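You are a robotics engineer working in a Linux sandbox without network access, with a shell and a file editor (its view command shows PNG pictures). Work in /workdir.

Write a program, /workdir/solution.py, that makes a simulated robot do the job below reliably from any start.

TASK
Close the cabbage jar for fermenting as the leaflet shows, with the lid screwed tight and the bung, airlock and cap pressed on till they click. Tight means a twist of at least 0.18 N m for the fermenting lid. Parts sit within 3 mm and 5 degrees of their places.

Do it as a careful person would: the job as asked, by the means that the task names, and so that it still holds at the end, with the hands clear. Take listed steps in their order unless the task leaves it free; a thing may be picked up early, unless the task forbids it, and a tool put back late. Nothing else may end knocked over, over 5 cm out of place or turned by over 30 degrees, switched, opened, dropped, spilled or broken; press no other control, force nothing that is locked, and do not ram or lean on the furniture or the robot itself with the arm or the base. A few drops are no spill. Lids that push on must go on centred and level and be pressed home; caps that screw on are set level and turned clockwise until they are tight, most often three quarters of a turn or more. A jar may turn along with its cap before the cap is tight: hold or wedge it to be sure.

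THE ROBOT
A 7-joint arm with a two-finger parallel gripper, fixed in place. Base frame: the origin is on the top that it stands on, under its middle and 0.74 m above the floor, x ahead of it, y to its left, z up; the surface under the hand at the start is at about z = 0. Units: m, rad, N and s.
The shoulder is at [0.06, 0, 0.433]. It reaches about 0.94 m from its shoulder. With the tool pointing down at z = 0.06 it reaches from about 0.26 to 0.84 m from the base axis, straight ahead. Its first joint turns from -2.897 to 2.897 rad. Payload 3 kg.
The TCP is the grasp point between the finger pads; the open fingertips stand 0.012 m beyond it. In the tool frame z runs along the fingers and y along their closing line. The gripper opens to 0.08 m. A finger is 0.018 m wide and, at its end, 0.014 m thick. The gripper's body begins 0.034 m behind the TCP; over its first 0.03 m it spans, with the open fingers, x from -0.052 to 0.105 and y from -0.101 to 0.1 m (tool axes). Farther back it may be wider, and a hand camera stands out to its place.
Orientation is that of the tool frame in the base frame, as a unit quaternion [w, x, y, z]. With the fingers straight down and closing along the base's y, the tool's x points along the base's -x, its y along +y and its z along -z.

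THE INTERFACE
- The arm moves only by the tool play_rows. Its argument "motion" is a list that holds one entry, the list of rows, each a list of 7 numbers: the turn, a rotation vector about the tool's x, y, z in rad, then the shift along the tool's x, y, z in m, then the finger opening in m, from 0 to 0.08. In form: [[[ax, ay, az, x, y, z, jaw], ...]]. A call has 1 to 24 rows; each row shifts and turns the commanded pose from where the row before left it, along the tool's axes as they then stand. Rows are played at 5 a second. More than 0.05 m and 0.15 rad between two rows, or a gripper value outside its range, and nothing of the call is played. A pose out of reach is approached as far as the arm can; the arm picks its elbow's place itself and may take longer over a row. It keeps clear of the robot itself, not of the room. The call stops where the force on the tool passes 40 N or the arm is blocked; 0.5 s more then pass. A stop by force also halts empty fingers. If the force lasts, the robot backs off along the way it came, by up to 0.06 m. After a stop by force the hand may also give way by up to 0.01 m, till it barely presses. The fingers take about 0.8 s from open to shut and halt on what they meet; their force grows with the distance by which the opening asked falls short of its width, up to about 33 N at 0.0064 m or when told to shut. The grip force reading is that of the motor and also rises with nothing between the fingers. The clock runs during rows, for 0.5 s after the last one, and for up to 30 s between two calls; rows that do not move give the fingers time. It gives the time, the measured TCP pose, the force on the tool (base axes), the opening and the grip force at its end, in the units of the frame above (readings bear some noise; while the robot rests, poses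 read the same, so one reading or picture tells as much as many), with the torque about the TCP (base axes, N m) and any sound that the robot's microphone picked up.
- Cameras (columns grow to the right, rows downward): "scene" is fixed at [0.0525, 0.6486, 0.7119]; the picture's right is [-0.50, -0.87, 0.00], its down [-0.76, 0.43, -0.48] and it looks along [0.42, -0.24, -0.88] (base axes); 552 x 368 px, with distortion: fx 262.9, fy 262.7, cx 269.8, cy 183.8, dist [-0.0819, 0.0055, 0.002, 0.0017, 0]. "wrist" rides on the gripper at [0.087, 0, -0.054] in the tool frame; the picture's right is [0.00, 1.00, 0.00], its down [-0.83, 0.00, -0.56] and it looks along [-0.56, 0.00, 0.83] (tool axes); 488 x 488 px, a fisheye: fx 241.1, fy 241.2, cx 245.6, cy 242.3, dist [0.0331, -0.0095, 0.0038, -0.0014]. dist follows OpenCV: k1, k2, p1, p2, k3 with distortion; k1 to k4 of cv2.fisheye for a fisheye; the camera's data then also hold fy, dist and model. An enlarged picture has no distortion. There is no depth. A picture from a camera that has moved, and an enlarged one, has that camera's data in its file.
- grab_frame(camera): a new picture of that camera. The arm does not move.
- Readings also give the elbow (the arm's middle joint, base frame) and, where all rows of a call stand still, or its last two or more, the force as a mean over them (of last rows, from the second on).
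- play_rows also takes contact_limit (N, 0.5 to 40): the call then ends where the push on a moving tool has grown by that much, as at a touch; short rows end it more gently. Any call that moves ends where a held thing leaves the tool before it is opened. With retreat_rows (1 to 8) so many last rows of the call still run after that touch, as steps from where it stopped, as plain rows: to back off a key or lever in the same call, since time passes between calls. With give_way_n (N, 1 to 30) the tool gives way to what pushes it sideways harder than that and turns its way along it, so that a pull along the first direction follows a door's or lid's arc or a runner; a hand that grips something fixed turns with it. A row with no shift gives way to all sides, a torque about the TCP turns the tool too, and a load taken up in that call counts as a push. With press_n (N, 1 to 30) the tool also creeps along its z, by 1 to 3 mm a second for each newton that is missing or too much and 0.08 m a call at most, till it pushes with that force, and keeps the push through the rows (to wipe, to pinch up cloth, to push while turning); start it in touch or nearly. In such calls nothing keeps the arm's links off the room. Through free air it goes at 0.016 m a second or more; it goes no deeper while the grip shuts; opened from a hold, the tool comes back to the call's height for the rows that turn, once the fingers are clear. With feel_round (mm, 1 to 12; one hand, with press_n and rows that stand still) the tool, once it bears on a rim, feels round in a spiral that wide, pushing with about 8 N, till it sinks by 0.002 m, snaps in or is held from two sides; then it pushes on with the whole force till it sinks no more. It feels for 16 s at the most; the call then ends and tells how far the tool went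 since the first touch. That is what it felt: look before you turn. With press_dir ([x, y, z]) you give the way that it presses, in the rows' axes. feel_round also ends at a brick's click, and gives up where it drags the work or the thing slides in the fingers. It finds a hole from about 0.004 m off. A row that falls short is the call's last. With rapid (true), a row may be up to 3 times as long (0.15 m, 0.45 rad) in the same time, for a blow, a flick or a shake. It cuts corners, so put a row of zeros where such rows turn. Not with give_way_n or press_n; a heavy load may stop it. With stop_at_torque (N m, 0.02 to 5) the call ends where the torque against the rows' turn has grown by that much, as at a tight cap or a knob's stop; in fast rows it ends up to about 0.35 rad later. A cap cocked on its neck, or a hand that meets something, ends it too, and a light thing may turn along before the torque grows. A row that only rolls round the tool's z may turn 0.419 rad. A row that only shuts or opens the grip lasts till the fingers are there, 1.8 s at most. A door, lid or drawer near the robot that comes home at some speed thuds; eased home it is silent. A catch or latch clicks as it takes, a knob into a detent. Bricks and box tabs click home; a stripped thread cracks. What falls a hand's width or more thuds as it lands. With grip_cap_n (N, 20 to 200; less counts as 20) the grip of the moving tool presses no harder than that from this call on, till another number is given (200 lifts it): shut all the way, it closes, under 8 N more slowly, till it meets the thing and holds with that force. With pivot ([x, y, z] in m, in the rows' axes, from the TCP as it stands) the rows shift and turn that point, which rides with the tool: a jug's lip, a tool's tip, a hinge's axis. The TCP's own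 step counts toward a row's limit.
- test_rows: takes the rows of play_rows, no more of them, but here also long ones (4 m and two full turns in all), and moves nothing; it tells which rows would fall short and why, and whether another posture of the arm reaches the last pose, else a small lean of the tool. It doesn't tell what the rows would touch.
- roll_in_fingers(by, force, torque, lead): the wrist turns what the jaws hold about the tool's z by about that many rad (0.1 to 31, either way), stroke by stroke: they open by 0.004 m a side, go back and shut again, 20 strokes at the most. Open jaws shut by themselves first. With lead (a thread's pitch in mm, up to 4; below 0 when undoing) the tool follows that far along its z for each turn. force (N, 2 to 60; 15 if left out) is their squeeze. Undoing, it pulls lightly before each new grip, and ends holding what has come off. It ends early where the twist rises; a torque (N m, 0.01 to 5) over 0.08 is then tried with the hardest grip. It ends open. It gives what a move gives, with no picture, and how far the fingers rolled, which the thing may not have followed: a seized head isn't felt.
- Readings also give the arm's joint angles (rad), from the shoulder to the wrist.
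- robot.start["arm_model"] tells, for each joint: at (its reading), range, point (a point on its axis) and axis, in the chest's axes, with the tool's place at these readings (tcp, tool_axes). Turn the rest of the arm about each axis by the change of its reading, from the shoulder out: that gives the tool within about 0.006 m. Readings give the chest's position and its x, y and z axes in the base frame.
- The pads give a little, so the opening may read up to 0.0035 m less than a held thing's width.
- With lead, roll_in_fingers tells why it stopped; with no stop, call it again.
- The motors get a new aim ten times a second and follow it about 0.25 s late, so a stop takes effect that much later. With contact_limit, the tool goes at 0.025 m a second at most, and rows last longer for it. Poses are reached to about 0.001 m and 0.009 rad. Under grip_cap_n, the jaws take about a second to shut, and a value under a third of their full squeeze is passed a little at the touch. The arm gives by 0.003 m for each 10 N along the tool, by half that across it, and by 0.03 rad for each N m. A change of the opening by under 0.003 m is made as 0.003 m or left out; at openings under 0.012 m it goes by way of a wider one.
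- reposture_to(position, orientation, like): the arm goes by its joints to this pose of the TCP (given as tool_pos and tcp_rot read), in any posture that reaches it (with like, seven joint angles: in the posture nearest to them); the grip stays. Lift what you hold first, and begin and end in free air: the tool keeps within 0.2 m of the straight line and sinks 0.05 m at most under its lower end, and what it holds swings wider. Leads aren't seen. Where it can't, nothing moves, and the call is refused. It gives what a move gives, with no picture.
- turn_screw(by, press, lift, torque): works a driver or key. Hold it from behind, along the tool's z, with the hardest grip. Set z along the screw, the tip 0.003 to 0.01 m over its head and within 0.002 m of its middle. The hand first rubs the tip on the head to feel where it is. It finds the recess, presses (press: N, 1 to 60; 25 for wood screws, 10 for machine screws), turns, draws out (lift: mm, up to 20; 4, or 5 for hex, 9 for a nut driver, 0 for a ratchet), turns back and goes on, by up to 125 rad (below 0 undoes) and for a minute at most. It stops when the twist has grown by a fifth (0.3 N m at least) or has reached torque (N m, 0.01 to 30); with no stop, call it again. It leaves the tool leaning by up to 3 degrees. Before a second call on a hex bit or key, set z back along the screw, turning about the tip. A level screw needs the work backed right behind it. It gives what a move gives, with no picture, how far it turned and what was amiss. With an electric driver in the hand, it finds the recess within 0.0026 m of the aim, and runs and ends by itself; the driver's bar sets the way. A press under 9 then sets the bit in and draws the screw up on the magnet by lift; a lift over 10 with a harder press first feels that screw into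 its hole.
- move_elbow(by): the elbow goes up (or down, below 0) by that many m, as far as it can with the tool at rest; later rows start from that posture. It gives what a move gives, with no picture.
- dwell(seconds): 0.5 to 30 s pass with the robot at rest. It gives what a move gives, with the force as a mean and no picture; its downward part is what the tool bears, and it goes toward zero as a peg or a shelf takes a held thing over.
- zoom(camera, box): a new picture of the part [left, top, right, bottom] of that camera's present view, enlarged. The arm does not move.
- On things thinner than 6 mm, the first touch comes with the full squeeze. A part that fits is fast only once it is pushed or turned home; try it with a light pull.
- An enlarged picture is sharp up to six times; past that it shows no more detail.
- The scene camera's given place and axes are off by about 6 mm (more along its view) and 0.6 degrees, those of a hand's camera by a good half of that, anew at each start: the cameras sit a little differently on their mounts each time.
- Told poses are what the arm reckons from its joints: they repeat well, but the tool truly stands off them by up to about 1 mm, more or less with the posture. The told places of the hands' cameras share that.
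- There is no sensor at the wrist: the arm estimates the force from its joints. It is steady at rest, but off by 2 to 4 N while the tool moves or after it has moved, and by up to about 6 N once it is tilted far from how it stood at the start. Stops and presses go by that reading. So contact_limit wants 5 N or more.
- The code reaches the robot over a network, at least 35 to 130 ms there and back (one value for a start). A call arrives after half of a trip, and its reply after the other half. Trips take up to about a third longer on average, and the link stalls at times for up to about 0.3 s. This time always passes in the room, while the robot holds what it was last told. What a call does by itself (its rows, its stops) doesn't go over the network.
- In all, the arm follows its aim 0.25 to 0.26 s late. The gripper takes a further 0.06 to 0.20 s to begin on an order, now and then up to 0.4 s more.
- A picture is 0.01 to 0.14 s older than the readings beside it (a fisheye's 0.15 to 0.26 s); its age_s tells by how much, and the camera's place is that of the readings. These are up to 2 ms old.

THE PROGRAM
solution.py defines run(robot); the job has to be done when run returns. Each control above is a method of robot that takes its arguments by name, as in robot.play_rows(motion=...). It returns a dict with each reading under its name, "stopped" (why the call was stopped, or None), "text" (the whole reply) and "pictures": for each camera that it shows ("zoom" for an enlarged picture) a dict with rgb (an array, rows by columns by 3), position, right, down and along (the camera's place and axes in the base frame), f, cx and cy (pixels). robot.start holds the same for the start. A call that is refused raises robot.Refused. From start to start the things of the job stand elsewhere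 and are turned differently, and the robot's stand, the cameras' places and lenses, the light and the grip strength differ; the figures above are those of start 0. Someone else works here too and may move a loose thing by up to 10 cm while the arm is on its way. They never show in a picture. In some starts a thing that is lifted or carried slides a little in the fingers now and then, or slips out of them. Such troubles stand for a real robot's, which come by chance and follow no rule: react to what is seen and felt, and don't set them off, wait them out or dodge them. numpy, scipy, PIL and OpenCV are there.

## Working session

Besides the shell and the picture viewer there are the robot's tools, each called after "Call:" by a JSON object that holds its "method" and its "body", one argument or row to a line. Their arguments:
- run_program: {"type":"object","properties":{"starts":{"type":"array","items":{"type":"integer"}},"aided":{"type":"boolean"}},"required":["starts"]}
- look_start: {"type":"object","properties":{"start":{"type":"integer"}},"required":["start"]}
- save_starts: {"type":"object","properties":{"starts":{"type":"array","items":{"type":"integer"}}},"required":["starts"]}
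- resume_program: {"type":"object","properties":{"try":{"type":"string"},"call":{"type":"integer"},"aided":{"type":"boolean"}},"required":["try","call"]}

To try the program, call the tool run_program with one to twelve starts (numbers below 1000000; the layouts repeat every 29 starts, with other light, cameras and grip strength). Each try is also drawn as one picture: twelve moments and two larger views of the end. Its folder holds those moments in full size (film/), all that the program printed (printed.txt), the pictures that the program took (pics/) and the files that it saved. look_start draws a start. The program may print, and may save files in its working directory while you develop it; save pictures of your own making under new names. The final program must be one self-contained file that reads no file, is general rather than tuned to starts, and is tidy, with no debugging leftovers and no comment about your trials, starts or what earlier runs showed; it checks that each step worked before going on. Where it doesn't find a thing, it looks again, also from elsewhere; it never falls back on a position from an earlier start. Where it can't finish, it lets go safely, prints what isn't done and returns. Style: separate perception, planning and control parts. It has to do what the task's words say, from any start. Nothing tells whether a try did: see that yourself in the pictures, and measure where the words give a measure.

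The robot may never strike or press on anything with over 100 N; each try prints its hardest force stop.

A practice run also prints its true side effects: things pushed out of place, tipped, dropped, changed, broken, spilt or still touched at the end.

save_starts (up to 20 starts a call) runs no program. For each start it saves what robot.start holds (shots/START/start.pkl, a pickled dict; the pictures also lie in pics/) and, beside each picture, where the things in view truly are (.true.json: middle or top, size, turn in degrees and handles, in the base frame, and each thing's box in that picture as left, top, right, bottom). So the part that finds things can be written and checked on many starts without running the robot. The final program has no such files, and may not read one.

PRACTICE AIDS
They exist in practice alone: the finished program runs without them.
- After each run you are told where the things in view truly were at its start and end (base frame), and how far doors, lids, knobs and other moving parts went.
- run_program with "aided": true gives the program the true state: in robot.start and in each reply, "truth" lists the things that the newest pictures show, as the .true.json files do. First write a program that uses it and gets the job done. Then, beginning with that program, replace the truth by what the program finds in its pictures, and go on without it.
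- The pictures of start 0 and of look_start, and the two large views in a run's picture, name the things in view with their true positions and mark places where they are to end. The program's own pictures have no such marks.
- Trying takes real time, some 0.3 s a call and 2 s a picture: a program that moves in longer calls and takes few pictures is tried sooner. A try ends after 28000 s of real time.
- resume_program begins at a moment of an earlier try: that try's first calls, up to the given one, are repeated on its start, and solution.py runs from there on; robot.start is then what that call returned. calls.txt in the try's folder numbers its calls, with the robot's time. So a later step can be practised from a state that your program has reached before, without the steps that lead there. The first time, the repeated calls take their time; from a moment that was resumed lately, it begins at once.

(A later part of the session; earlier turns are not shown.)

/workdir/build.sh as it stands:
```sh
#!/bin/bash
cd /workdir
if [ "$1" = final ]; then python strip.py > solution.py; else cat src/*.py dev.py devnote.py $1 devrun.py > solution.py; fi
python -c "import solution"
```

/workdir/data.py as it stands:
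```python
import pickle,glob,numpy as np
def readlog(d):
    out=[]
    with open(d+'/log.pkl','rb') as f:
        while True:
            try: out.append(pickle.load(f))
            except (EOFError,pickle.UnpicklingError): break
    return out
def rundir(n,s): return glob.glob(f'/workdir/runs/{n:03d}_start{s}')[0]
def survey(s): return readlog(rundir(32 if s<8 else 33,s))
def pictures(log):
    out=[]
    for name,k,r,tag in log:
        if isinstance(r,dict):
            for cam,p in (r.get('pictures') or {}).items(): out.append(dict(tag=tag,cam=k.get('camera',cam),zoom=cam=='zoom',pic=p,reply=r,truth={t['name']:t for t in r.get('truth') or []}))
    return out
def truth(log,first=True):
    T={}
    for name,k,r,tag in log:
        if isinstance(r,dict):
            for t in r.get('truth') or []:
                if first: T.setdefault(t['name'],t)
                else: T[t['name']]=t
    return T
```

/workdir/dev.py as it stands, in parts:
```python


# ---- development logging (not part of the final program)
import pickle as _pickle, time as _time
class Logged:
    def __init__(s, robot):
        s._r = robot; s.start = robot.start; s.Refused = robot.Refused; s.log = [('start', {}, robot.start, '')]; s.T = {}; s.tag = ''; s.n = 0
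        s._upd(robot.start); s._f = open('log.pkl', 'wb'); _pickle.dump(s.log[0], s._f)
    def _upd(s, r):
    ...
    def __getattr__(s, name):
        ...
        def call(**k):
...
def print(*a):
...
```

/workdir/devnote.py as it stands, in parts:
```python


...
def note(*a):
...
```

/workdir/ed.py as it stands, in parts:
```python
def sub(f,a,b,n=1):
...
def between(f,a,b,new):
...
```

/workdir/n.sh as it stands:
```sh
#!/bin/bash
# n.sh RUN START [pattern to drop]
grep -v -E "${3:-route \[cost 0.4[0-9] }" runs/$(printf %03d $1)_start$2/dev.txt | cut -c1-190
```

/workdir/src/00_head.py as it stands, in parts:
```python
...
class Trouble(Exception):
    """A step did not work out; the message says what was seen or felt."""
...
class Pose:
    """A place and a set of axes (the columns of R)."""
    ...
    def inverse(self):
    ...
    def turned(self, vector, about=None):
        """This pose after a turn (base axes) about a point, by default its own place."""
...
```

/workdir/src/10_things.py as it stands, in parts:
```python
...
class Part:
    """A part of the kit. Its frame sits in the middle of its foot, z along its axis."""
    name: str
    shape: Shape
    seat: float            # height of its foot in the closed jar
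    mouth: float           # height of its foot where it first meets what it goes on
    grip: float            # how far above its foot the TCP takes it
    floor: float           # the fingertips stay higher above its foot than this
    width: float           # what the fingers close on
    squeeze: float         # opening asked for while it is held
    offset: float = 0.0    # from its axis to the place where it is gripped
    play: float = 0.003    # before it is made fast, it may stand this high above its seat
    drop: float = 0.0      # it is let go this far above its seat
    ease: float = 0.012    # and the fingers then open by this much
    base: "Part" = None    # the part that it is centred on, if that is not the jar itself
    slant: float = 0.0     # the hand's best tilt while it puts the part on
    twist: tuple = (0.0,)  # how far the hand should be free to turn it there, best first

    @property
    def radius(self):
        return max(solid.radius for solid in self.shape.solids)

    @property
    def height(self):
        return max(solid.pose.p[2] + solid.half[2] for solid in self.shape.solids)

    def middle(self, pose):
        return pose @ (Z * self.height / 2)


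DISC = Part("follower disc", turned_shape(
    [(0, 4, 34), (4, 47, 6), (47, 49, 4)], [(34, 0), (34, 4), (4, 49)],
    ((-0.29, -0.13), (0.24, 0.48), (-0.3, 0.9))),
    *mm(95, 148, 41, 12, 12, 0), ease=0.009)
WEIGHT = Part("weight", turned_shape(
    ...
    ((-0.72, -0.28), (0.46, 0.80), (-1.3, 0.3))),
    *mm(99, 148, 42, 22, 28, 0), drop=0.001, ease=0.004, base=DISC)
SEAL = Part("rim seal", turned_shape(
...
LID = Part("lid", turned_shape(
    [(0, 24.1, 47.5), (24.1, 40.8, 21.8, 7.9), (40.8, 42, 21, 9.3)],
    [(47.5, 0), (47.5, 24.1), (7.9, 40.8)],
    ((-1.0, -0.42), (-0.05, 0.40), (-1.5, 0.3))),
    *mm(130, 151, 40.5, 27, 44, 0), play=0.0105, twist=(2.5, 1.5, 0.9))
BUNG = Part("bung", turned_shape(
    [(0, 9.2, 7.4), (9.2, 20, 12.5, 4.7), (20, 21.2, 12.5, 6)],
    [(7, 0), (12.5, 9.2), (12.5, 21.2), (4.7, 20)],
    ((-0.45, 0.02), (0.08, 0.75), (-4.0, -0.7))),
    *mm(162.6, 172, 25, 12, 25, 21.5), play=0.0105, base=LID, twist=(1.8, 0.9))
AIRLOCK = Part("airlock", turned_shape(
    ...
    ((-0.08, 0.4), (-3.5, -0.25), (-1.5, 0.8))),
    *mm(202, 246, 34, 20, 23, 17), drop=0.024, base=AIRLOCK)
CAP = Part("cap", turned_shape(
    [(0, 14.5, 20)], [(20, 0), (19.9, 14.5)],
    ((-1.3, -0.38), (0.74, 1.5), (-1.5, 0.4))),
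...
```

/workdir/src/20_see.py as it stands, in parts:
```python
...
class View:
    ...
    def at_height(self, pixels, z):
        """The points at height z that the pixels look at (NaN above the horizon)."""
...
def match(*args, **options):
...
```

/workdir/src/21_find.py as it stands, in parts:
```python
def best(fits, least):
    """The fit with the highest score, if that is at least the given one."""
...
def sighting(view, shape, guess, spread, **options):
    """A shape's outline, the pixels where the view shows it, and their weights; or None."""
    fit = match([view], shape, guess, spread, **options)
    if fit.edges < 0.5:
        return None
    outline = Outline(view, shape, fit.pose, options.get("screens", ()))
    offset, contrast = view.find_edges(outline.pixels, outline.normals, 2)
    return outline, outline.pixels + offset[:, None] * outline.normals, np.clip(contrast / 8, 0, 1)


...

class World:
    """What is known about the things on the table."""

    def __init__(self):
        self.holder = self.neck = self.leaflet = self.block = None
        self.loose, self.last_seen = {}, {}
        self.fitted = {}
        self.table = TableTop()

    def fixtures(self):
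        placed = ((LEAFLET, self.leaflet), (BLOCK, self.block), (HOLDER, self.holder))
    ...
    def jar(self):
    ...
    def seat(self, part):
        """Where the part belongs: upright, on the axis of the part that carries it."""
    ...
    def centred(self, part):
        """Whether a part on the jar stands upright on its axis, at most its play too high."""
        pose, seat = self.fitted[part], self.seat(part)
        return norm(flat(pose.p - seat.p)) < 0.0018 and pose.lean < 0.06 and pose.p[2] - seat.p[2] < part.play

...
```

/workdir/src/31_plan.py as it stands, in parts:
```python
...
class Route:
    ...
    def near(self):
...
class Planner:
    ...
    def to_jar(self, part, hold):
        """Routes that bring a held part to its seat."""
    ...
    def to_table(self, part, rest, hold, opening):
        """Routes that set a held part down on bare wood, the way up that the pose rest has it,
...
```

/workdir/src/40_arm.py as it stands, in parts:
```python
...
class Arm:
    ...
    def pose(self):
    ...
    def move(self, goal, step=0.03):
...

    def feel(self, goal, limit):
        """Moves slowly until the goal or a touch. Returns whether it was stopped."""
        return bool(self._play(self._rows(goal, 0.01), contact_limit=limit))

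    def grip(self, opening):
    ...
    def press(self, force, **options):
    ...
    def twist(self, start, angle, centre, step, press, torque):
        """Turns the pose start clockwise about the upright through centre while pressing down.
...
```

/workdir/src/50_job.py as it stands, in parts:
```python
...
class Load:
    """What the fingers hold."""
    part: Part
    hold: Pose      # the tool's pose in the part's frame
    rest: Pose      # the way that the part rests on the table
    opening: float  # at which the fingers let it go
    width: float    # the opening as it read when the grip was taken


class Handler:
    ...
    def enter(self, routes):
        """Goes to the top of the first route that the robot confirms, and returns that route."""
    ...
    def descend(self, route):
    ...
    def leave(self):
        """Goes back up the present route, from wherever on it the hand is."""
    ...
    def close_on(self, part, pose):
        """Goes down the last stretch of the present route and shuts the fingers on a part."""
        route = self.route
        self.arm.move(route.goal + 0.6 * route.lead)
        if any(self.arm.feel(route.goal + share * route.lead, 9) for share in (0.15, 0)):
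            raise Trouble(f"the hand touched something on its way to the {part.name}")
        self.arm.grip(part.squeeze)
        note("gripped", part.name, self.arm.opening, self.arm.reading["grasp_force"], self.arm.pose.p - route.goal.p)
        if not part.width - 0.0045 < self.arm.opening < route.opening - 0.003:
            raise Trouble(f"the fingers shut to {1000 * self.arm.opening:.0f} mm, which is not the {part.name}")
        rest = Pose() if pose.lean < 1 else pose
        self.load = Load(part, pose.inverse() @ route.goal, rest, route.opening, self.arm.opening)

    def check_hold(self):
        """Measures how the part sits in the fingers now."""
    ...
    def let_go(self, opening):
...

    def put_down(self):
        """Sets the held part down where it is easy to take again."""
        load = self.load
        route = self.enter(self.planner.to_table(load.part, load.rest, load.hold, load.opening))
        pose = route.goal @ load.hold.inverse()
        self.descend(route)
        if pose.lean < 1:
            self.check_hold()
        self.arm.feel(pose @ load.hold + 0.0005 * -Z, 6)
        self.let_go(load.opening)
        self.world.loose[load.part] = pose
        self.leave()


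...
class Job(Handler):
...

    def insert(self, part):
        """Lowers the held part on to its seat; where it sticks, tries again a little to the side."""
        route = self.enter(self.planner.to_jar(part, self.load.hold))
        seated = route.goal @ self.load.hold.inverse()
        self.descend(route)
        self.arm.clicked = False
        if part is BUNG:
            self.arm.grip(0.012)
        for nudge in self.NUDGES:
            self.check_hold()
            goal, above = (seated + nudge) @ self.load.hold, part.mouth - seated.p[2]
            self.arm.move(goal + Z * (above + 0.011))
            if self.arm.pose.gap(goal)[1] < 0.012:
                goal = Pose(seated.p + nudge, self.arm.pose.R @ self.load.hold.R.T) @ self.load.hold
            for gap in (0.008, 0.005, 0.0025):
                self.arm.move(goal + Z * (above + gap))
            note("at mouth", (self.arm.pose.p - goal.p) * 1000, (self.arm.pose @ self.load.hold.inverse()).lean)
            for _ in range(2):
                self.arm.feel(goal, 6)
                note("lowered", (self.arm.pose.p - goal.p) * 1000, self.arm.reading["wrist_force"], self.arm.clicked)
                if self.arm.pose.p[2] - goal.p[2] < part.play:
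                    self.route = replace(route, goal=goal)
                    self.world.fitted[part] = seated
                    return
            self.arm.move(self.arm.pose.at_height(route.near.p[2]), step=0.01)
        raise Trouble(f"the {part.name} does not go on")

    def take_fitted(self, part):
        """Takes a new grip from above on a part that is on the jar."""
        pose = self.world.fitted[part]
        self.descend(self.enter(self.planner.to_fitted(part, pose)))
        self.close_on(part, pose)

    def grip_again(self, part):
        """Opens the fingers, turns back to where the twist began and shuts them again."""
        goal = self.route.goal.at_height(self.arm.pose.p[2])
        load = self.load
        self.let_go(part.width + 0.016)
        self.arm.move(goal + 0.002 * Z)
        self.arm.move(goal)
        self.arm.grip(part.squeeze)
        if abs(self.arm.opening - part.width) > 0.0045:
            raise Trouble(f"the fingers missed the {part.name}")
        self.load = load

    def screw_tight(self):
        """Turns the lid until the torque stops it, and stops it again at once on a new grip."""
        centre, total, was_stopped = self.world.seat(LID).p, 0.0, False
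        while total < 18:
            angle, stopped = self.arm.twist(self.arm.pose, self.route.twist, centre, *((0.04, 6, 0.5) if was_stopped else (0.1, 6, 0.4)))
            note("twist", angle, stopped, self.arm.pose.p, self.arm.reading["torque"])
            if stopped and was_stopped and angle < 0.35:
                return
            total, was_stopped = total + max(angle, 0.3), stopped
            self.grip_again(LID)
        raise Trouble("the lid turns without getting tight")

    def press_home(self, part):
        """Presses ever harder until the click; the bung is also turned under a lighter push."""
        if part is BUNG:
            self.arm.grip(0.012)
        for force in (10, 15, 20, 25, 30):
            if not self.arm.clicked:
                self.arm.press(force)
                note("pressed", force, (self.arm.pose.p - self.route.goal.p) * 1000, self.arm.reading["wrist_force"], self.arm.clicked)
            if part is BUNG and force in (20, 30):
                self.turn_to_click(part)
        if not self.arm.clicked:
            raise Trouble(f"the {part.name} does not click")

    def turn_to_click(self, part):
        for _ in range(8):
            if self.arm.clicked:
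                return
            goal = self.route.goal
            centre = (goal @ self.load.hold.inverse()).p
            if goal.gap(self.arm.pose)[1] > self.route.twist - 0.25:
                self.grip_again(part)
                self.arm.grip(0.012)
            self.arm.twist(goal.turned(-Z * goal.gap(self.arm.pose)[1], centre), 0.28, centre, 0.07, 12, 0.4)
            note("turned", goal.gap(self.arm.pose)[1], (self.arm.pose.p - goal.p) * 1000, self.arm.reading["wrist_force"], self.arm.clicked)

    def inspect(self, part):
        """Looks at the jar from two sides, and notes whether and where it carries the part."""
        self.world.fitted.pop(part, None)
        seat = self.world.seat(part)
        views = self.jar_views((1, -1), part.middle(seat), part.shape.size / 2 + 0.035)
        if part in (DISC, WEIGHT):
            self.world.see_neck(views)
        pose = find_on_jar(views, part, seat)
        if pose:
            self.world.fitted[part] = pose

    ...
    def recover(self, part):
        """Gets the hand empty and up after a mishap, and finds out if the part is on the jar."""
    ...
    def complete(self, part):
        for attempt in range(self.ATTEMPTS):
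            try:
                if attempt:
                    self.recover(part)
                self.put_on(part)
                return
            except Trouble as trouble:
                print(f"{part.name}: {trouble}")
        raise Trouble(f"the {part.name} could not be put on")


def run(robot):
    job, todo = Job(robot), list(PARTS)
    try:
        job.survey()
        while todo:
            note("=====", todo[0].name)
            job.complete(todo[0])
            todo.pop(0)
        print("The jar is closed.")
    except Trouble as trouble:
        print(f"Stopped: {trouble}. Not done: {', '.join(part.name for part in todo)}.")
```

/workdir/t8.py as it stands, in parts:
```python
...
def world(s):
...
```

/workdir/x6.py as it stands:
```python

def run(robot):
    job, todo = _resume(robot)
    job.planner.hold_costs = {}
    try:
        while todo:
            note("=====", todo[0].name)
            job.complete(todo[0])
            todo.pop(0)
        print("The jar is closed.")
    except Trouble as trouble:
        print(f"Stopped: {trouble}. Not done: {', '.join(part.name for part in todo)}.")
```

View /workdir/tmp/m1.png

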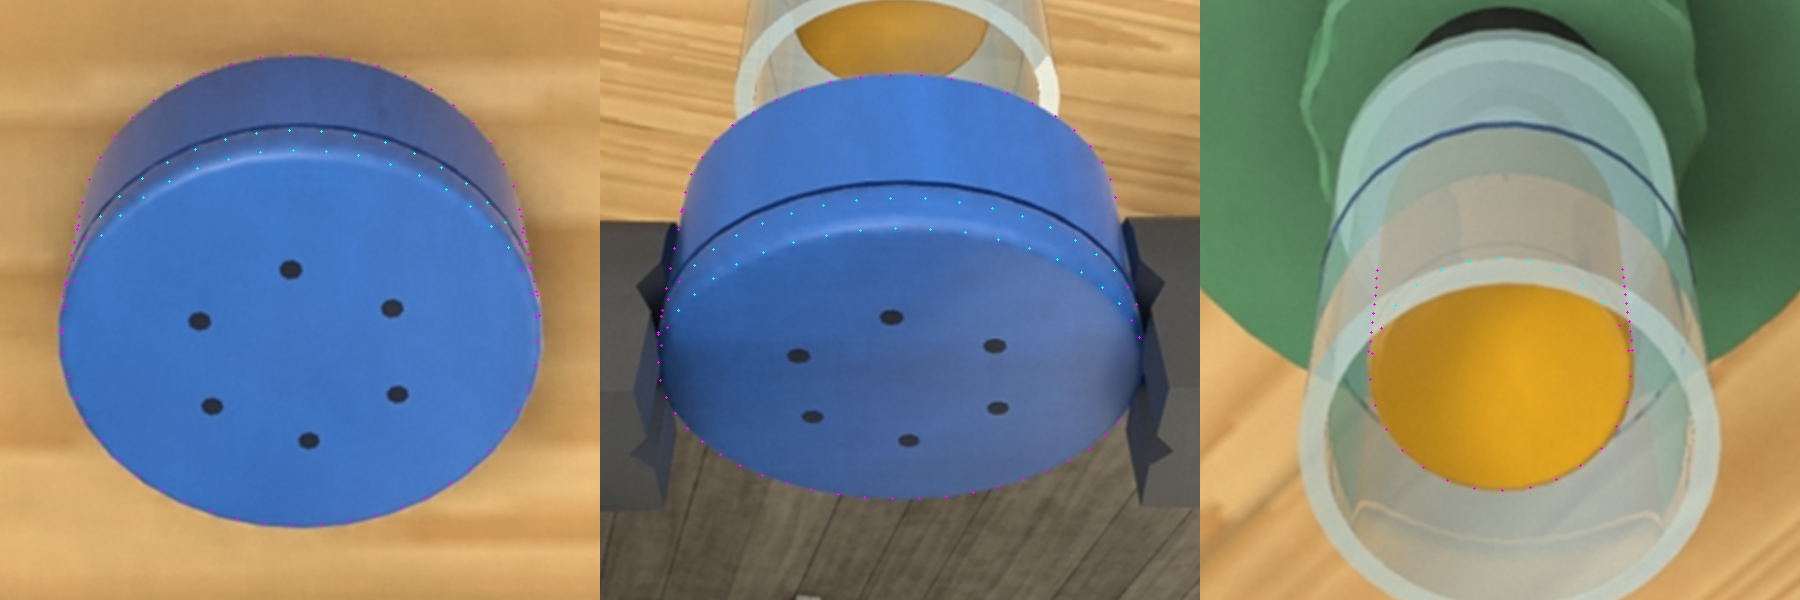

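```bash
cd /workdir; grep -h "on jar" runs/03[79]_*/dev.txt runs/04*/dev.txt | sed 's/  \. [0-9]* on jar//' | sort | cut -c1-100
```

```text
 airlock <e0.77 c0.47 s1.00> (-0.1 0.0 0.4 | 0.4 -0.1 57.3)
 airlock <e0.86 c0.58 s1.00> (-0.2 0.1 0.6 | 0.2 -0.2 57.3)
 airlock <e0.89 c0.56 s1.00> (0.2 -0.2 0.2 | 0.5 -1.1 57.3)
 airlock <e0.92 c0.57 s1.00> (-0.1 0.0 0.4 | 0.6 -0.6 57.3)
 bell <e0.53 c0.30 s1.00> (0.7 0.2 0.5 | -0.1 -0.6 57.3)
 bell <e0.68 c0.29 s1.00> (-2.1 1.6 -0.1 | -0.4 0.9 57.3)
 bell <e0.80 c0.35 s1.00> (-1.6 3.4 0.3 | 0.3 -0.8 57.3)
 bung <e0.81 c0.95 s1.00> (-0.0 0.1 0.2 | 0.1 -0.4 57.3)
 bung <e0.87 c0.96 s1.00> (-0.0 -0.1 0.1 | 0.2 -0.1 57.3)
 bung <e0.91 c0.96 s1.00> (-0.4 -0.1 0.5 | 0.1 -0.2 57.3)
 bung <e0.93 c0.97 s1.00> (0.2 -0.9 0.9 | 0.2 -0.3 57.3)
 bung <e0.94 c0.96 s1.00> (-0.0 0.0 0.4 | 0.0 -0.0 57.3)
 cap <e0.91 c0.76 s1.00> (0.9 0.3 0.6 | -0.2 -0.1 57.3)
 follower disc <e0.70 c0.94 s1.00> (-1.0 -0.2 -0.9 | 0.3 -0.0 57.3)
 follower disc <e0.76 c0.97 s1.00> (-0.2 0.7 0.2 | -0.2 0.1 57.3)
 follower disc <e0.78 c0.92 s1.00> (0.5 -0.5 -0.0 | -0.1 0.0 57.3)
 follower disc <e0.79 c0.95 s1.00> (0.4 -0.2 -0.3 | 0.0 0.1 57.3)
 follower disc <e0.81 c0.94 s1.00> (-0.0 -0.9 -0.4 | 0.1 0.0 57.3)
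 follower disc <e0.82 c0.98 s1.00> (-0.1 0.3 -0.2 | -0.0 0.1 57.3)
 lid <e0.64 c0.81 s1.00> (-0.0 -0.1 -0.8 | -0.2 -0.0 57.3)
 lid <e0.79 c0.81 s1.00> (0.2 0.0 -0.2 | 0.1 0.1 57.3)
 lid <e0.83 c0.84 s1.00> (-0.4 -0.1 -0.1 | -0.1 0.0 57.3)
 lid <e0.84 c0.82 s1.00> (-0.1 0.1 -0.7 | -0.2 -0.1 57.3)
 lid <e0.87 c0.81 s1.00> (0.2 0.5 -0.5 | 0.2 0.0 57.3)
 lid <e0.95 c0.83 s1.00> (-0.0 1.0 0.2 | -0.0 0.0 57.3)
 rim seal <e0.90 c0.94 s1.00> (-0.3 0.2 -0.9 | 0.0 0.1 57.3)
 rim seal <e0.94 c0.94 s1.00> (-0.0 -0.3 0.0 | 0.0 0.1 57.3)
 rim seal <e0.95 c0.93 s1.00> (-0.4 -0.2 -0.1 | -0.0 -0.1 57.3)
 rim seal <e0.95 c0.93 s1.00> (-0.6 -0.5 -0.2 | 0.2 0.1 57.3)
 rim seal <e0.96 c0.94 s1.00> (0.0 0.1 -0.0 | -0.1 0.2 57.3)
 rim seal <e0.97 c0.94 s1.00> (-0.2 -0.3 0.0 | 0.1 0.0 57.3)
 weight <e0.66 c0.75 s1.00> (0.2 -0.9 -0.4 | -0.6 -0.6 57.3)
 weight <e0.87 c0.76 s1.00> (0.2 0.1 -0.9 | 0.2 0.2 57.3)
 weight <e0.88 c0.76 s1.00> (-0.9 0.1 -0.1 | -0.1 0.0 57.3)
 weight <e0.90 c0.76 s1.00> (-0.3 -0.1 -0.5 | -0.1 -0.1 57.3)
 weight <e0.90 c0.77 s1.00> (-0.3 0.2 -0.2 | 0.1 -0.0 57.3)
 weight <e0.94 c0.77 s1.00> (-0.5 0.2 -0.7 | 0.1 0.0 57.3)
```

```bash
cd /workdir; python - <<'EOF'
from ed import *
sub('things',"[(0, 14.5, 20)], [(20, 0), (19.9, 14.5)],","[(0, 14.7, 20)], [(20, 0), (20, 11.9), (19.6, 14.7)],")
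sub('things',"    drop: float = 0.0      #","    slack: float = 0.002   # and this far off its axis\n    drop: float = 0.0      #")
sub('things',"12, 12, 0), ease=0.009)","12, 12, 0), slack=0.0015, ease=0.009)")
sub('things',"drop=0.001, ease=0.004, base=DISC)","slack=0.0015, drop=0.001, ease=0.004)")
sub('things',"drop=0.024","slack=0.003, drop=0.024")
sub('find',"< 0.0018 and pose.lean","< part.slack and pose.lean")
between('find',"    if fit.edges < 0.5:\n        rises","\n\nclass World",'''    if fit.score < 0.6:
        rises = np.arange(0.006, part.mouth - part.seat + 0.006, 0.006)
        fit = best([match(views, part.shape, seat + Z * rise, np.multiply(spread, 3)) for rise in rises],
                   fit.score + 0.08) or fit
        note("on jar, wider", part.name, fit, seat.inverse() @ fit.pose)
    return fit.pose if fit.edges > 0.4 and fit.colour > 0.15 else None
''')
between('job',"    def insert","    def take_fitted",'''    def insert(self, part):
        """Lowers the held part on to its seat; where it sticks, tries again a little to the side.

        The bung is gripped hard for this, and also tried an eighth of a turn further round.
        """
        route = self.enter(self.planner.to_jar(part, self.load.hold))
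        seated = route.goal @ self.load.hold.inverse()
        self.descend(route)
        self.arm.clicked = False
        swings = (0.0,)
        if part is BUNG:
            self.arm.grip(0.0)
            swings = (0.0, np.pi / 4, 0.0, np.pi / 4, np.pi / 8)
        for nudge, swing in zip(self.NUDGES, itertools.cycle(swings)):
            self.check_hold()
            self.route = replace(route, goal=(seated + nudge) @ self.load.hold)
            if self.lower(part, (seated + nudge).turned(-Z * swing)):
                self.world.fitted[part] = seated
                return
            self.arm.move(self.arm.pose.at_height(route.near.p[2]), step=0.01)
        raise Trouble(f"the {part.name} does not go on")

    def lower(self, part, pose):
        """Brings the held part down to a pose, in ever shorter moves. Returns whether it got there."""
        hold, above = self.load.hold, part.mouth - pose.p[2]
        goal = pose @ hold
        self.arm.move(goal + Z * (above + 0.011))
        if self.arm.pose.gap(goal)[1] < 0.012:
            goal = Pose(pose.p, self.arm.pose.R @ hold.R.T) @ hold
        for gap in (0.008, 0.005, 0.0025):
            self.arm.move(goal + Z * (above + gap))
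        note("at mouth", (self.arm.pose.p - goal.p) * 1000, (self.arm.pose @ hold.inverse()).lean)
        for _ in range(1 if part is BUNG else 2):
            self.arm.feel(goal, 6)
            note("lowered", (self.arm.pose.p - goal.p) * 1000, self.arm.reading["wrist_force"], self.arm.clicked)
            if self.arm.clicked or self.arm.pose.p[2] - goal.p[2] < part.play:
                return True
        return False

''')
sub('things',"play=0.0105, base=LID,","base=LID,")
between('job',"    def grip_again","    def screw_tight",'''    def grip_again(self, squeeze):
        """Opens the fingers, turns back to where the twist began and shuts them again."""
        goal, load = self.route.goal.at_height(self.arm.pose.p[2]), self.load
        self.let_go(load.part.width + 0.016)
        self.arm.move(goal + 0.002 * Z)
        self.arm.move(goal)
        self.arm.grip(squeeze)
        if abs(self.arm.opening - load.part.width) > 0.0045:
            raise Trouble(f"the fingers missed the {load.part.name}")
        self.load = load

''')
sub('job',"self.grip_again(LID)","self.grip_again(LID.squeeze)")
between('job',"    def press_home","    def inspect",'''    def press_home(self, part):
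        """Presses ever harder until the click; the bung is also turned in its hole."""
        for force in (10, 15, 20, 25, 30):
            if not self.arm.clicked:
                self.arm.press(force)
                note("pressed", force, (self.arm.pose.p - self.route.goal.p) * 1000, self.arm.reading["wrist_force"], self.arm.clicked)
            if part is BUNG and force in (10, 30):
                self.turn_to_click(part)
        if not self.arm.clicked:
            raise Trouble(f"the {part.name} does not click")

    def turn_to_click(self, part):
        """Turns a part in a light grip, so that its snap does not jolt what lies in the jar."""
        step, goal = 0.22, self.route.goal
        centre = (goal @ self.load.hold.inverse()).p
        for angle in itertools.islice(itertools.cycle(np.arange(step, self.route.twist, step)), 12):
            if self.arm.clicked:
                return
            if angle == step:
                self.grip_again(part.width - 0.0018)
                note("light grip", self.arm.opening, self.arm.reading["grasp_force"])
            self.arm.move(goal.turned(-Z * angle, centre).at_height(self.arm.pose.p[2]))
            note("turned", angle, (self.arm.pose.p - goal.p) * 1000, self.arm.reading["wrist_force"], self.arm.reading["grasp_force"], self.arm.clicked)
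        self.grip_again(0.0)

''')
EOF
./build.sh "res.py x6.py"
```

```text
(no output)
```

Call:
{"method": "resume_program", "body": {
  "try": "039_start14",
  "call": 199,
  "aided": true
}}

```text
start 14: the program ran to its end; ended at 626 s after 201 calls; force stops 0; side effects: none; picture: runs/045_start14/film.png
truly, at the start (base frame, m): follower disc middle [0.551, 0.291, 0.025], turned 1.0 degrees; stoneware weight middle [0.474, 0.394, 0.02], turned -110.0 degrees; rim seal middle [0.623, 0.544, 0.006], turned 17.0 degrees; airlock bell middle [0.415, 0.047, 0.016], turned 68.0 degrees; fermenting lid middle [0.686, 0.198, 0.021], turned 36.0 degrees; rubber bung middle [0.405, 0.194, 0.011], turned 90.0 degrees; airlock middle [0.262, 0.031, 0.017], turned 57.0 degrees; airlock cap middle [0.375, -0.122, 0.008], turned -101.0 degrees; cabbage jar middle [0.506, 0.145, 0.079], turned -135.0 degrees
truly, at the end (base frame, m): follower disc middle [0.506, 0.146, 0.119], turned -60.0 degrees; stoneware weight middle [0.505, 0.146, 0.119], turned -144.0 degrees; airlock bell middle [0.506, 0.147, 0.218], turned 173.0 degrees; fermenting lid middle [0.506, 0.146, 0.151], turned 104.0 degrees; rubber bung middle [0.506, 0.146, 0.173], turned 109.0 degrees; airlock middle [0.506, 0.146, 0.207], turned 10.0 degrees; airlock cap middle [0.507, 0.146, 0.243], turned -86.0 degrees; cabbage jar middle [0.506, 0.146, 0.079], turned -136.0 degrees; leaflet middle [0.738, -0.023, 0.133], turned -142.0 degrees
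The jar is closed.
```

```bash
cd /workdir; ./n.sh 45 14 route | sed -n '1,/= airlock/p'; python tr2.py 45 14 24-60 bung lid jar disc | cut -c1-200
```

```text
  . 0 resume from (np.float64(0.0), '/workdir/runs/044_start14/ckpt_bung.pkl') 341.7
  . 0 ===== bung
  . 8 close look bung <e0.93 c0.97 s1.00>
  . 8 correction 0.001827 0 0.007812
  . 12 gripped bung 0.0223 4 [-0.0001 -0.0001 0.0007]
  . 21 in hand bung <e0.70 c0.86 s0.87> shift [-0.28 0.18 0.46] turn [0.07 0.2 -0]
  . 25 at mouth [0.2 0.67 12.47] 0.00348
  . 26 lowered [0.1 0.37 8.67] [0.5, 0.2, 1.8] False
  . 29 in hand bung <e0.73 c0.78 s0.89> shift [-0.09 0.06 -0.01] turn [-0.04 -0.31 -0]
  . 33 at mouth [0.19 0.38 12.01] 0.008754
  . 34 lowered [0.69 -0.32 0.61] [1.3, 0.1, 0.5] False
  . 35 pressed 10 [0.67 -0.31 0.51] [0.4, 0.0, 9.9] False
  . 39 light grip 0.0245 10.5
  . 40 turned 0.22 [0.34 -0.16 -1.3] [0.6, 2.2, 0.3] 8.6 True
  . 49 on jar bung <e0.94 c0.99 s1.00> (-0.1 -0.4 0.3 | -0.7 -0.2 57.3)
  . 49 ===== airlock
24 play  z203.1 yaw-135 o24.1 bung [506, 146, 188] y-180 t0 lid [506, 146, 151] y103 t0 jar [506, 146, 79] y-136 t0 disc [506, 146, 119] y-60 t0 
25 play  z200.9 yaw-135 o24.1 bung [506, 146, 186] y-180 t0 lid [506, 146, 151] y103 t0 jar [506, 146, 79] y-136 t0 disc [506, 146, 119] y-60 t0 
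26 play  z197.1 yaw-135 o24.1 bung [506, 146, 182] y-180 t0 lid [506, 146, 151] y103 t0 jar [506, 146, 79] y-136 t0 disc [506, 146, 119] y-60 t0 
27 play  z213.2 yaw-135 o24.1 bung [505, 145, 198] y-180 t0 lid [506, 146, 151] y103 t0 jar [506, 146, 79] y-136 t0 disc [506, 146, 119] y-60 t0 
28 dwel  z213.5 yaw-135 o24.1 bung [506, 145, 198] y-180 t0 lid [506, 146, 151] y103 t0 jar [506, 146, 79] y-136 t0 disc [506, 146, 119] y-60 t0 
30 play  z208.1 yaw-180 o24.1 bung [505, 146, 193] y135 t0 lid [506, 146, 151] y103 t0 jar [506, 146, 79] y-136 t0 disc [506, 146, 119] y-60 t0 
31 play  z205.7 yaw-180 o24.1 bung [505, 146, 190] y136 t0 lid [506, 146, 151] y103 t0 jar [506, 146, 79] y-136 t0 disc [506, 146, 119] y-60 t0 
32 play  z202.2 yaw-180 o24.1 bung [505, 147, 187] y136 t0 lid [506, 146, 151] y103 t0 jar [506, 146, 79] y-136 t0 disc [506, 146, 119] y-60 t0 
33 play  z200.0 yaw180 o24.1 bung [505, 146, 185] y135 t0 lid [506, 146, 151] y103 t0 jar [506, 146, 79] y-136 t0 disc [506, 146, 119] y-60 t0 
34 play  z188.6 yaw-180 o24.1 bung [506, 145, 173] y136 t0 lid [506, 146, 151] y103 t0 jar [506, 146, 79] y-136 t0 disc [506, 146, 119] y-60 t0 
35 play 10 z188.5 yaw-180 o24.1 bung [506, 145, 173] y136 t0 lid [506, 146, 151] y103 t0 jar [506, 146, 79] y-136 t0 disc [506, 146, 119] y-60 t0 
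36 play  z188.4 yaw-180 o41.0 bung [506, 145, 173] y136 t0 lid [506, 146, 151] y103 t0 jar [506, 146, 79] y-136 t0 disc [506, 146, 119] y-60 t0 
37 play  z186.7 yaw-135 o41.0 bung [506, 145, 173] y136 t0 lid [506, 146, 151] y103 t0 jar [506, 146, 79] y-136 t0 disc [506, 146, 119] y-60 t0 
38 play  z186.0 yaw-135 o41.0 bung [506, 145, 173] y136 t0 lid [506, 146, 151] y103 t0 jar [506, 146, 79] y-136 t0 disc [506, 146, 119] y-60 t0 
39 play  z186.3 yaw-135 o24.5 bung [505, 146, 173] y136 t0 lid [506, 146, 151] y103 t0 jar [506, 146, 79] y-136 t0 disc [506, 146, 119] y-60 t0 
40 play  z186.7 yaw-148 o24.1 bung [505, 146, 174] y110 t1 lid [506, 146, 151] y104 t0 jar [506, 146, 79] y-136 t0 disc [506, 146, 119] y-60 t0 snap
41 play  z186.6 yaw-147 o37.1 bung [505, 146, 174] y110 t1 lid [506, 146, 151] y104 t0 jar [506, 146, 79] y-136 t0 disc [506, 146, 119] y-60 t0 
42 play  z213.4 yaw-147 o37.1 bung [505, 146, 174] y110 t1 lid [506, 146, 151] y104 t0 jar [506, 146, 79] y-136 t0 disc [506, 146, 119] y-60 t0 
43 play  z354.9 yaw-148 o37.1 bung [505, 146, 174] y110 t1 lid [506, 146, 151] y104 t0 jar [506, 146, 79] y-136 t0 disc [506, 146, 119] y-60 t0 
44 repo  z343.5 yaw-90 o37.1 bung [505, 146, 174] y110 t1 lid [506, 146, 151] y104 t0 jar [506, 146, 79] y-136 t0 disc [506, 146, 119] y-60 t0 
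45 dwel  z343.6 yaw-90 o37.1 bung [505, 146, 174] y110 t1 lid [506, 146, 151] y104 t0 jar [506, 146, 79] y-136 t0 disc [506, 146, 119] y-60 t0 
47 repo  z343.6 yaw90 o37.1 bung [505, 146, 174] y110 t1 lid [506, 146, 151] y104 t0 jar [506, 146, 79] y-136 t0 disc [506, 146, 119] y-60 t0 
48 dwel  z343.7 yaw90 o37.1 bung [505, 146, 174] y110 t1 lid [506, 146, 151] y104 t0 jar [506, 146, 79] y-136 t0 disc [506, 146, 119] y-60 t0 
50 repo  z344.7 yaw-107 o37.1 bung [505, 146, 174] y110 t1 lid [506, 146, 151] y104 t0 jar [506, 146, 79] y-136 t0 disc [506, 146, 119] y-60 t0 
52 dwel  z344.7 yaw-108 o37.1 bung [505, 146, 174] y110 t1 lid [506, 146, 151] y104 t0 jar [506, 146, 79] y-136 t0 disc [506, 146, 119] y-60 t0 
54 play  z97.9 yaw-108 o56.2 bung [505, 146, 174] y110 t1 lid [506, 146, 151] y104 t0 jar [506, 146, 79] y-136 t0 disc [506, 146, 119] y-60 t0 
55 play  z54.4 yaw-108 o56.2 bung [505, 146, 174] y110 t1 lid [506, 146, 151] y104 t0 jar [506, 146, 79] y-136 t0 disc [506, 146, 119] y-60 t0 
56 dwel  z54.8 yaw-108 o56.2 bung [505, 146, 174] y110 t1 lid [506, 146, 151] y104 t0 jar [506, 146, 79] y-136 t0 disc [506, 146, 119] y-60 t0 
58 play  z40.0 yaw-108 o56.2 bung [505, 146, 174] y110 t1 lid [506, 146, 151] y104 t0 jar [506, 146, 79] y-136 t0 disc [506, 146, 119] y-60 t0 
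59 play  z22.7 yaw-108 o56.2 bung [505, 146, 174] y110 t1 lid [506, 146, 151] y104 t0 jar [506, 146, 79] y-136 t0 disc [506, 146, 119] y-60 t0 
60 play  z18.6 yaw-108 o56.2 bung [505, 146, 174] y110 t1 lid [506, 146, 151] y104 t0 jar [506, 146, 79] y-136 t0 disc [506, 146, 119] y-60 t0 
```

```bash
cd /workdir; python lg.py 45 14 33-42 | cut -c1-230;  python lg.py 39 13 156-168 | cut -c1-230
```

```text
33 play_rows {'rows': 1, 'sum': [-0.0, 0.002, 0.002, -0.0003, -0.0005, 0.0024], 'jaw': np.float64(0.0)} -> [0.5062, 0.1461, 0.2] 0.0241 [2.9, 1.5, 0.8] [-0.16, 0.51, 0.3]  
34 play_rows {'contact_limit': 6, 'rows': 2, 'sum': [0.002, 0.002, -0.006, 0.0, -0.0003, 0.012], 'jaw': np.float64(0.0)} -> [0.5067, 0.1454, 0.1886] 0.0241 [1.3, 0.1, 0.5] [-0.11, 0.29, 0.09] stopped in row 2: the force on the too
35 play_rows {'press_n': 10, 'rows': 8, 'sum': [0.0, 0.0, 0.0, 0.0, 0.0, 0.0], 'jaw': np.float64(0.0)} -> [0.5068, 0.1454, 0.1885] 0.0241 [0.4, 0.0, 9.9] [-0.15, 0.35, 0.12]  
36 play_rows {'rows': 1, 'sum': [0.0, 0.0, 0.0, 0.0, 0.0, 0.0], 'jaw': np.float64(0.041)} -> [0.5068, 0.1454, 0.1884] 0.041 [2.1, -0.9, -0.1] [-0.05, 0.32, 0.26]  
37 play_rows {'rows': 6, 'sum': [0.0093, -0.0031, -0.7821, 0.0005, 0.0005, -0.0021], 'jaw': np.float64(0.041)} -> [0.5053, 0.1458, 0.1867] 0.041 [1.9, 1.8, 0.9] [-0.32, 0.31, 0.02]  
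38 play_rows {'rows': 1, 'sum': [-0.0061, -0.0068, -0.0047, -0.0005, -0.0003, 0.0001], 'jaw': np.float64(0.041)} -> [0.5056, 0.1465, 0.186] 0.041 [1.1, -0.3, -1.4] [0.03, 0.07, 0.02]  
39 play_rows {'rows': 1, 'sum': [0.0, 0.0, 0.0, 0.0, 0.0, 0.0], 'jaw': np.float64(0.0232)} -> [0.5058, 0.1464, 0.1863] 0.0245 [1.3, 0.1, -1.2] [-0.03, 0.17, -0.13]  
40 play_rows {'rows': 2, 'sum': [0.0026, 0.0029, 0.2242, -0.0001, -0.0007, -0.0], 'jaw': np.float64(0.0232)} -> [0.5067, 0.1457, 0.1867] 0.0241 [0.6, 2.2, 0.3] [0.0, 0.19, 0.01] snap  
41 play_rows {'rows': 1, 'sum': [0.0, 0.0, 0.0, 0.0, 0.0, 0.0], 'jaw': np.float64(0.037)} -> [0.5065, 0.1454, 0.1866] 0.0371 [0.8, -0.1, -1.8] [-0.12, 0.2, 0.03]  
42 play_rows {'rows': 2, 'sum': [0.0, 0.0, 0.0, -0.0, -0.0001, -0.0268], 'jaw': np.float64(0.037)} -> [0.5064, 0.1456, 0.2134] 0.0371 [3.3, 2.5, 0.6] [-0.34, 0.44, -0.01]  
156 play_rows {'stop_at_torque': 0.4, 'press_n': 6, 'rows': 1, 'sum': [0.0002, 0.0001, 0.1, 0.0, -0.0, -0.0], 'jaw': np.float64(0.0)} -> [0.3612, -0.2548, 0.1772] 0.0441 [0.3, 3.4, 5.8] [-0.12, 0.14, -0.09]  
157 play_rows {'rows': 1, 'sum': [0.0, 0.0, 0.0, 0.0, 0.0, 0.0], 'jaw': np.float64(0.06)} -> [0.3612, -0.2541, 0.1769] 0.06 [0.3, -0.3, -0.7] [-0.04, -0.05, -0.04]  
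158 play_rows {'rows': 18, 'sum': [-0.0101, 0.0, -2.5013, 0.001, -0.0007, -0.0023], 'jaw': np.float64(0.06)} -> [0.361, -0.257, 0.178] 0.06 [0.3, -1.1, -3.2] [0.05, -0.06, -0.2]  
159 play_rows {'rows': 1, 'sum': [-0.0049, 0.0075, 0.0, -0.0011, -0.0005, 0.0014], 'jaw': np.float64(0.06)} -> [0.3611, -0.2554, 0.1762] 0.06 [-0.3, -0.4, -1.2] [0.01, 0.0, -0.13]  
160 play_rows {'rows': 1, 'sum': [0.0, 0.0, 0.0, 0.0, 0.0, 0.0], 'jaw': np.float64(0.0)} -> [0.3616, -0.2551, 0.1762] 0.0441 [-0.6, 0.1, -1.2] [-0.07, -0.21, -0.15]  
161 play_rows {'stop_at_torque': 0.4, 'press_n': 6, 'rows': 24, 'sum': [0.006, -0.0158, 2.3999, 0.0017, 0.0025, 0.0], 'jaw': np.float64(0.0)} -> [0.3599, -0.2543, 0.1746] 0.0441 [2.3, 5.0, 9.8] [-0.1, 0.17, -0.06]  
162 play_rows {'stop_at_torque': 0.4, 'press_n': 6, 'rows': 1, 'sum': [0.0002, -0.0007, 0.1, 0.0001, 0.0001, 0.0], 'jaw': np.float64(0.0)} -> [0.3597, -0.2546, 0.1747] 0.0441 [2.5, 4.1, 5.2] [-0.03, 0.08, -0.08]  
163 play_rows {'rows': 1, 'sum': [0.0, 0.0, 0.0, 0.0, 0.0, 0.0], 'jaw': np.float64(0.06)} -> [0.3599, -0.2539, 0.1744] 0.06 [-1.4, 2.0, -1.0] [-0.28, -0.12, -0.05]  
164 play_rows {'rows': 18, 'sum': [-0.0058, 0.0128, -2.497, 0.0004, -0.0015, -0.0023], 'jaw': np.float64(0.06)} -> [0.3593, -0.2579, 0.1744] 0.06 [0.3, -0.2, -1.8] [0.04, -0.04, -0.12]  
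165 play_rows {'rows': 1, 'sum': [-0.001, -0.0017, 0.0027, -0.001, -0.0015, 0.0008], 'jaw': np.float64(0.06)} -> [0.3596, -0.2558, 0.1733] 0.06 [1.4, -0.1, -2.0] [0.01, 0.16, -0.08]  
166 play_rows {'rows': 1, 'sum': [0.0, 0.0, 0.0, 0.0, 0.0, 0.0], 'jaw': np.float64(0.0)} -> [0.3607, -0.2553, 0.1732] 0.0433 [2.8, 1.4, -2.9] [0.03, -0.01, -0.09]  
167 play_rows {'stop_at_torque': 0.4, 'press_n': 6, 'rows': 24, 'sum': [0.0042, -0.0092, 2.4, -0.0004, 0.0017, 0.0], 'jaw': np.float64(0.0)} -> [0.3598, -0.2545, 0.171] 0.0433 [3.2, 1.2, 4.2] [-0.44, 0.12, -0.09]  
168 play_rows {'stop_at_torque': 0.4, 'press_n': 6, 'rows': 1, 'sum': [0.0002, -0.0004, 0.1, -0.0, 0.0001, 0.0], 'jaw': np.float64(0.0)} -> [0.3598, -0.2544, 0.1709] 0.0433 [3.0, 1.0, 3.9] [0.07, -0.07, -0.14]  
```

```bash
cd /workdir; python - <<'EOF'
from ed import *
sub('arm','''    def feel(self, goal, limit):''','''    def settle(self, goal):
        """Moves, and corrects what a press or the friction of the joints leaves over."""
        for _ in range(4):
            self.move(goal)
            if self.pose.gap(goal)[0] < 0.0006:
                return

    def feel(self, goal, limit):''')
sub('job',"        self.arm.move(goal + 0.002 * Z)\n        self.arm.move(goal)\n","        self.arm.move(goal + 0.004 * Z)\n        self.arm.settle(goal)\n")
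sub('job',"self.arm.twist(self.arm.pose, self.route.twist, centre,","self.arm.twist(self.route.goal, self.route.twist, centre,")
sub('job','''        self.load = Load(part, pose.inverse() @ route.goal, rest, route.opening, self.arm.opening)''','''        self.load = Load(part, pose.inverse() @ route.goal, rest, route, self.arm.opening)''')
sub('job',"    opening: float  # at which the fingers let it go\n","    origin: Route   # by which it was taken\n")
between('job',"    def put_down","\n\n# ====",'''    def put_down(self):
        """Sets the held part down where it is easy to take again, or else where it came from."""
        load = self.load
        try:
            route = self.enter(self.planner.to_table(load.part, load.rest, load.hold, load.origin.opening))
        except Trouble:
            route = self.enter([load.origin])
        self.descend(route)
        self.arm.feel(route.goal + 0.0005 * -Z, 6)
        self.world.loose[load.part] = self.world.last_seen[load.part] = route.goal @ load.hold.inverse()
        self.let_go(route.opening)
        self.leave()
''')
sub('job','''        print(f"Stopped: {trouble}. Not done: {', '.join(part.name for part in todo)}.")''','''        print(f"Stopped: {trouble}. Not done: {', '.join(part.name for part in todo)}.")
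        job.give_up(todo[0])''')
sub('job','''        raise Trouble(f"the {part.name} could not be put on")
''','''        raise Trouble(f"the {part.name} could not be put on")

    def give_up(self, part):
        """Leaves the hand empty and clear of everything, as far as that can be done."""
        for _ in range(2):
            try:
                self.recover(part)
                return
            except Trouble as trouble:
                print(f"While letting go: {trouble}")
''')
EOF
./build.sh
```

```text
(no output)
```

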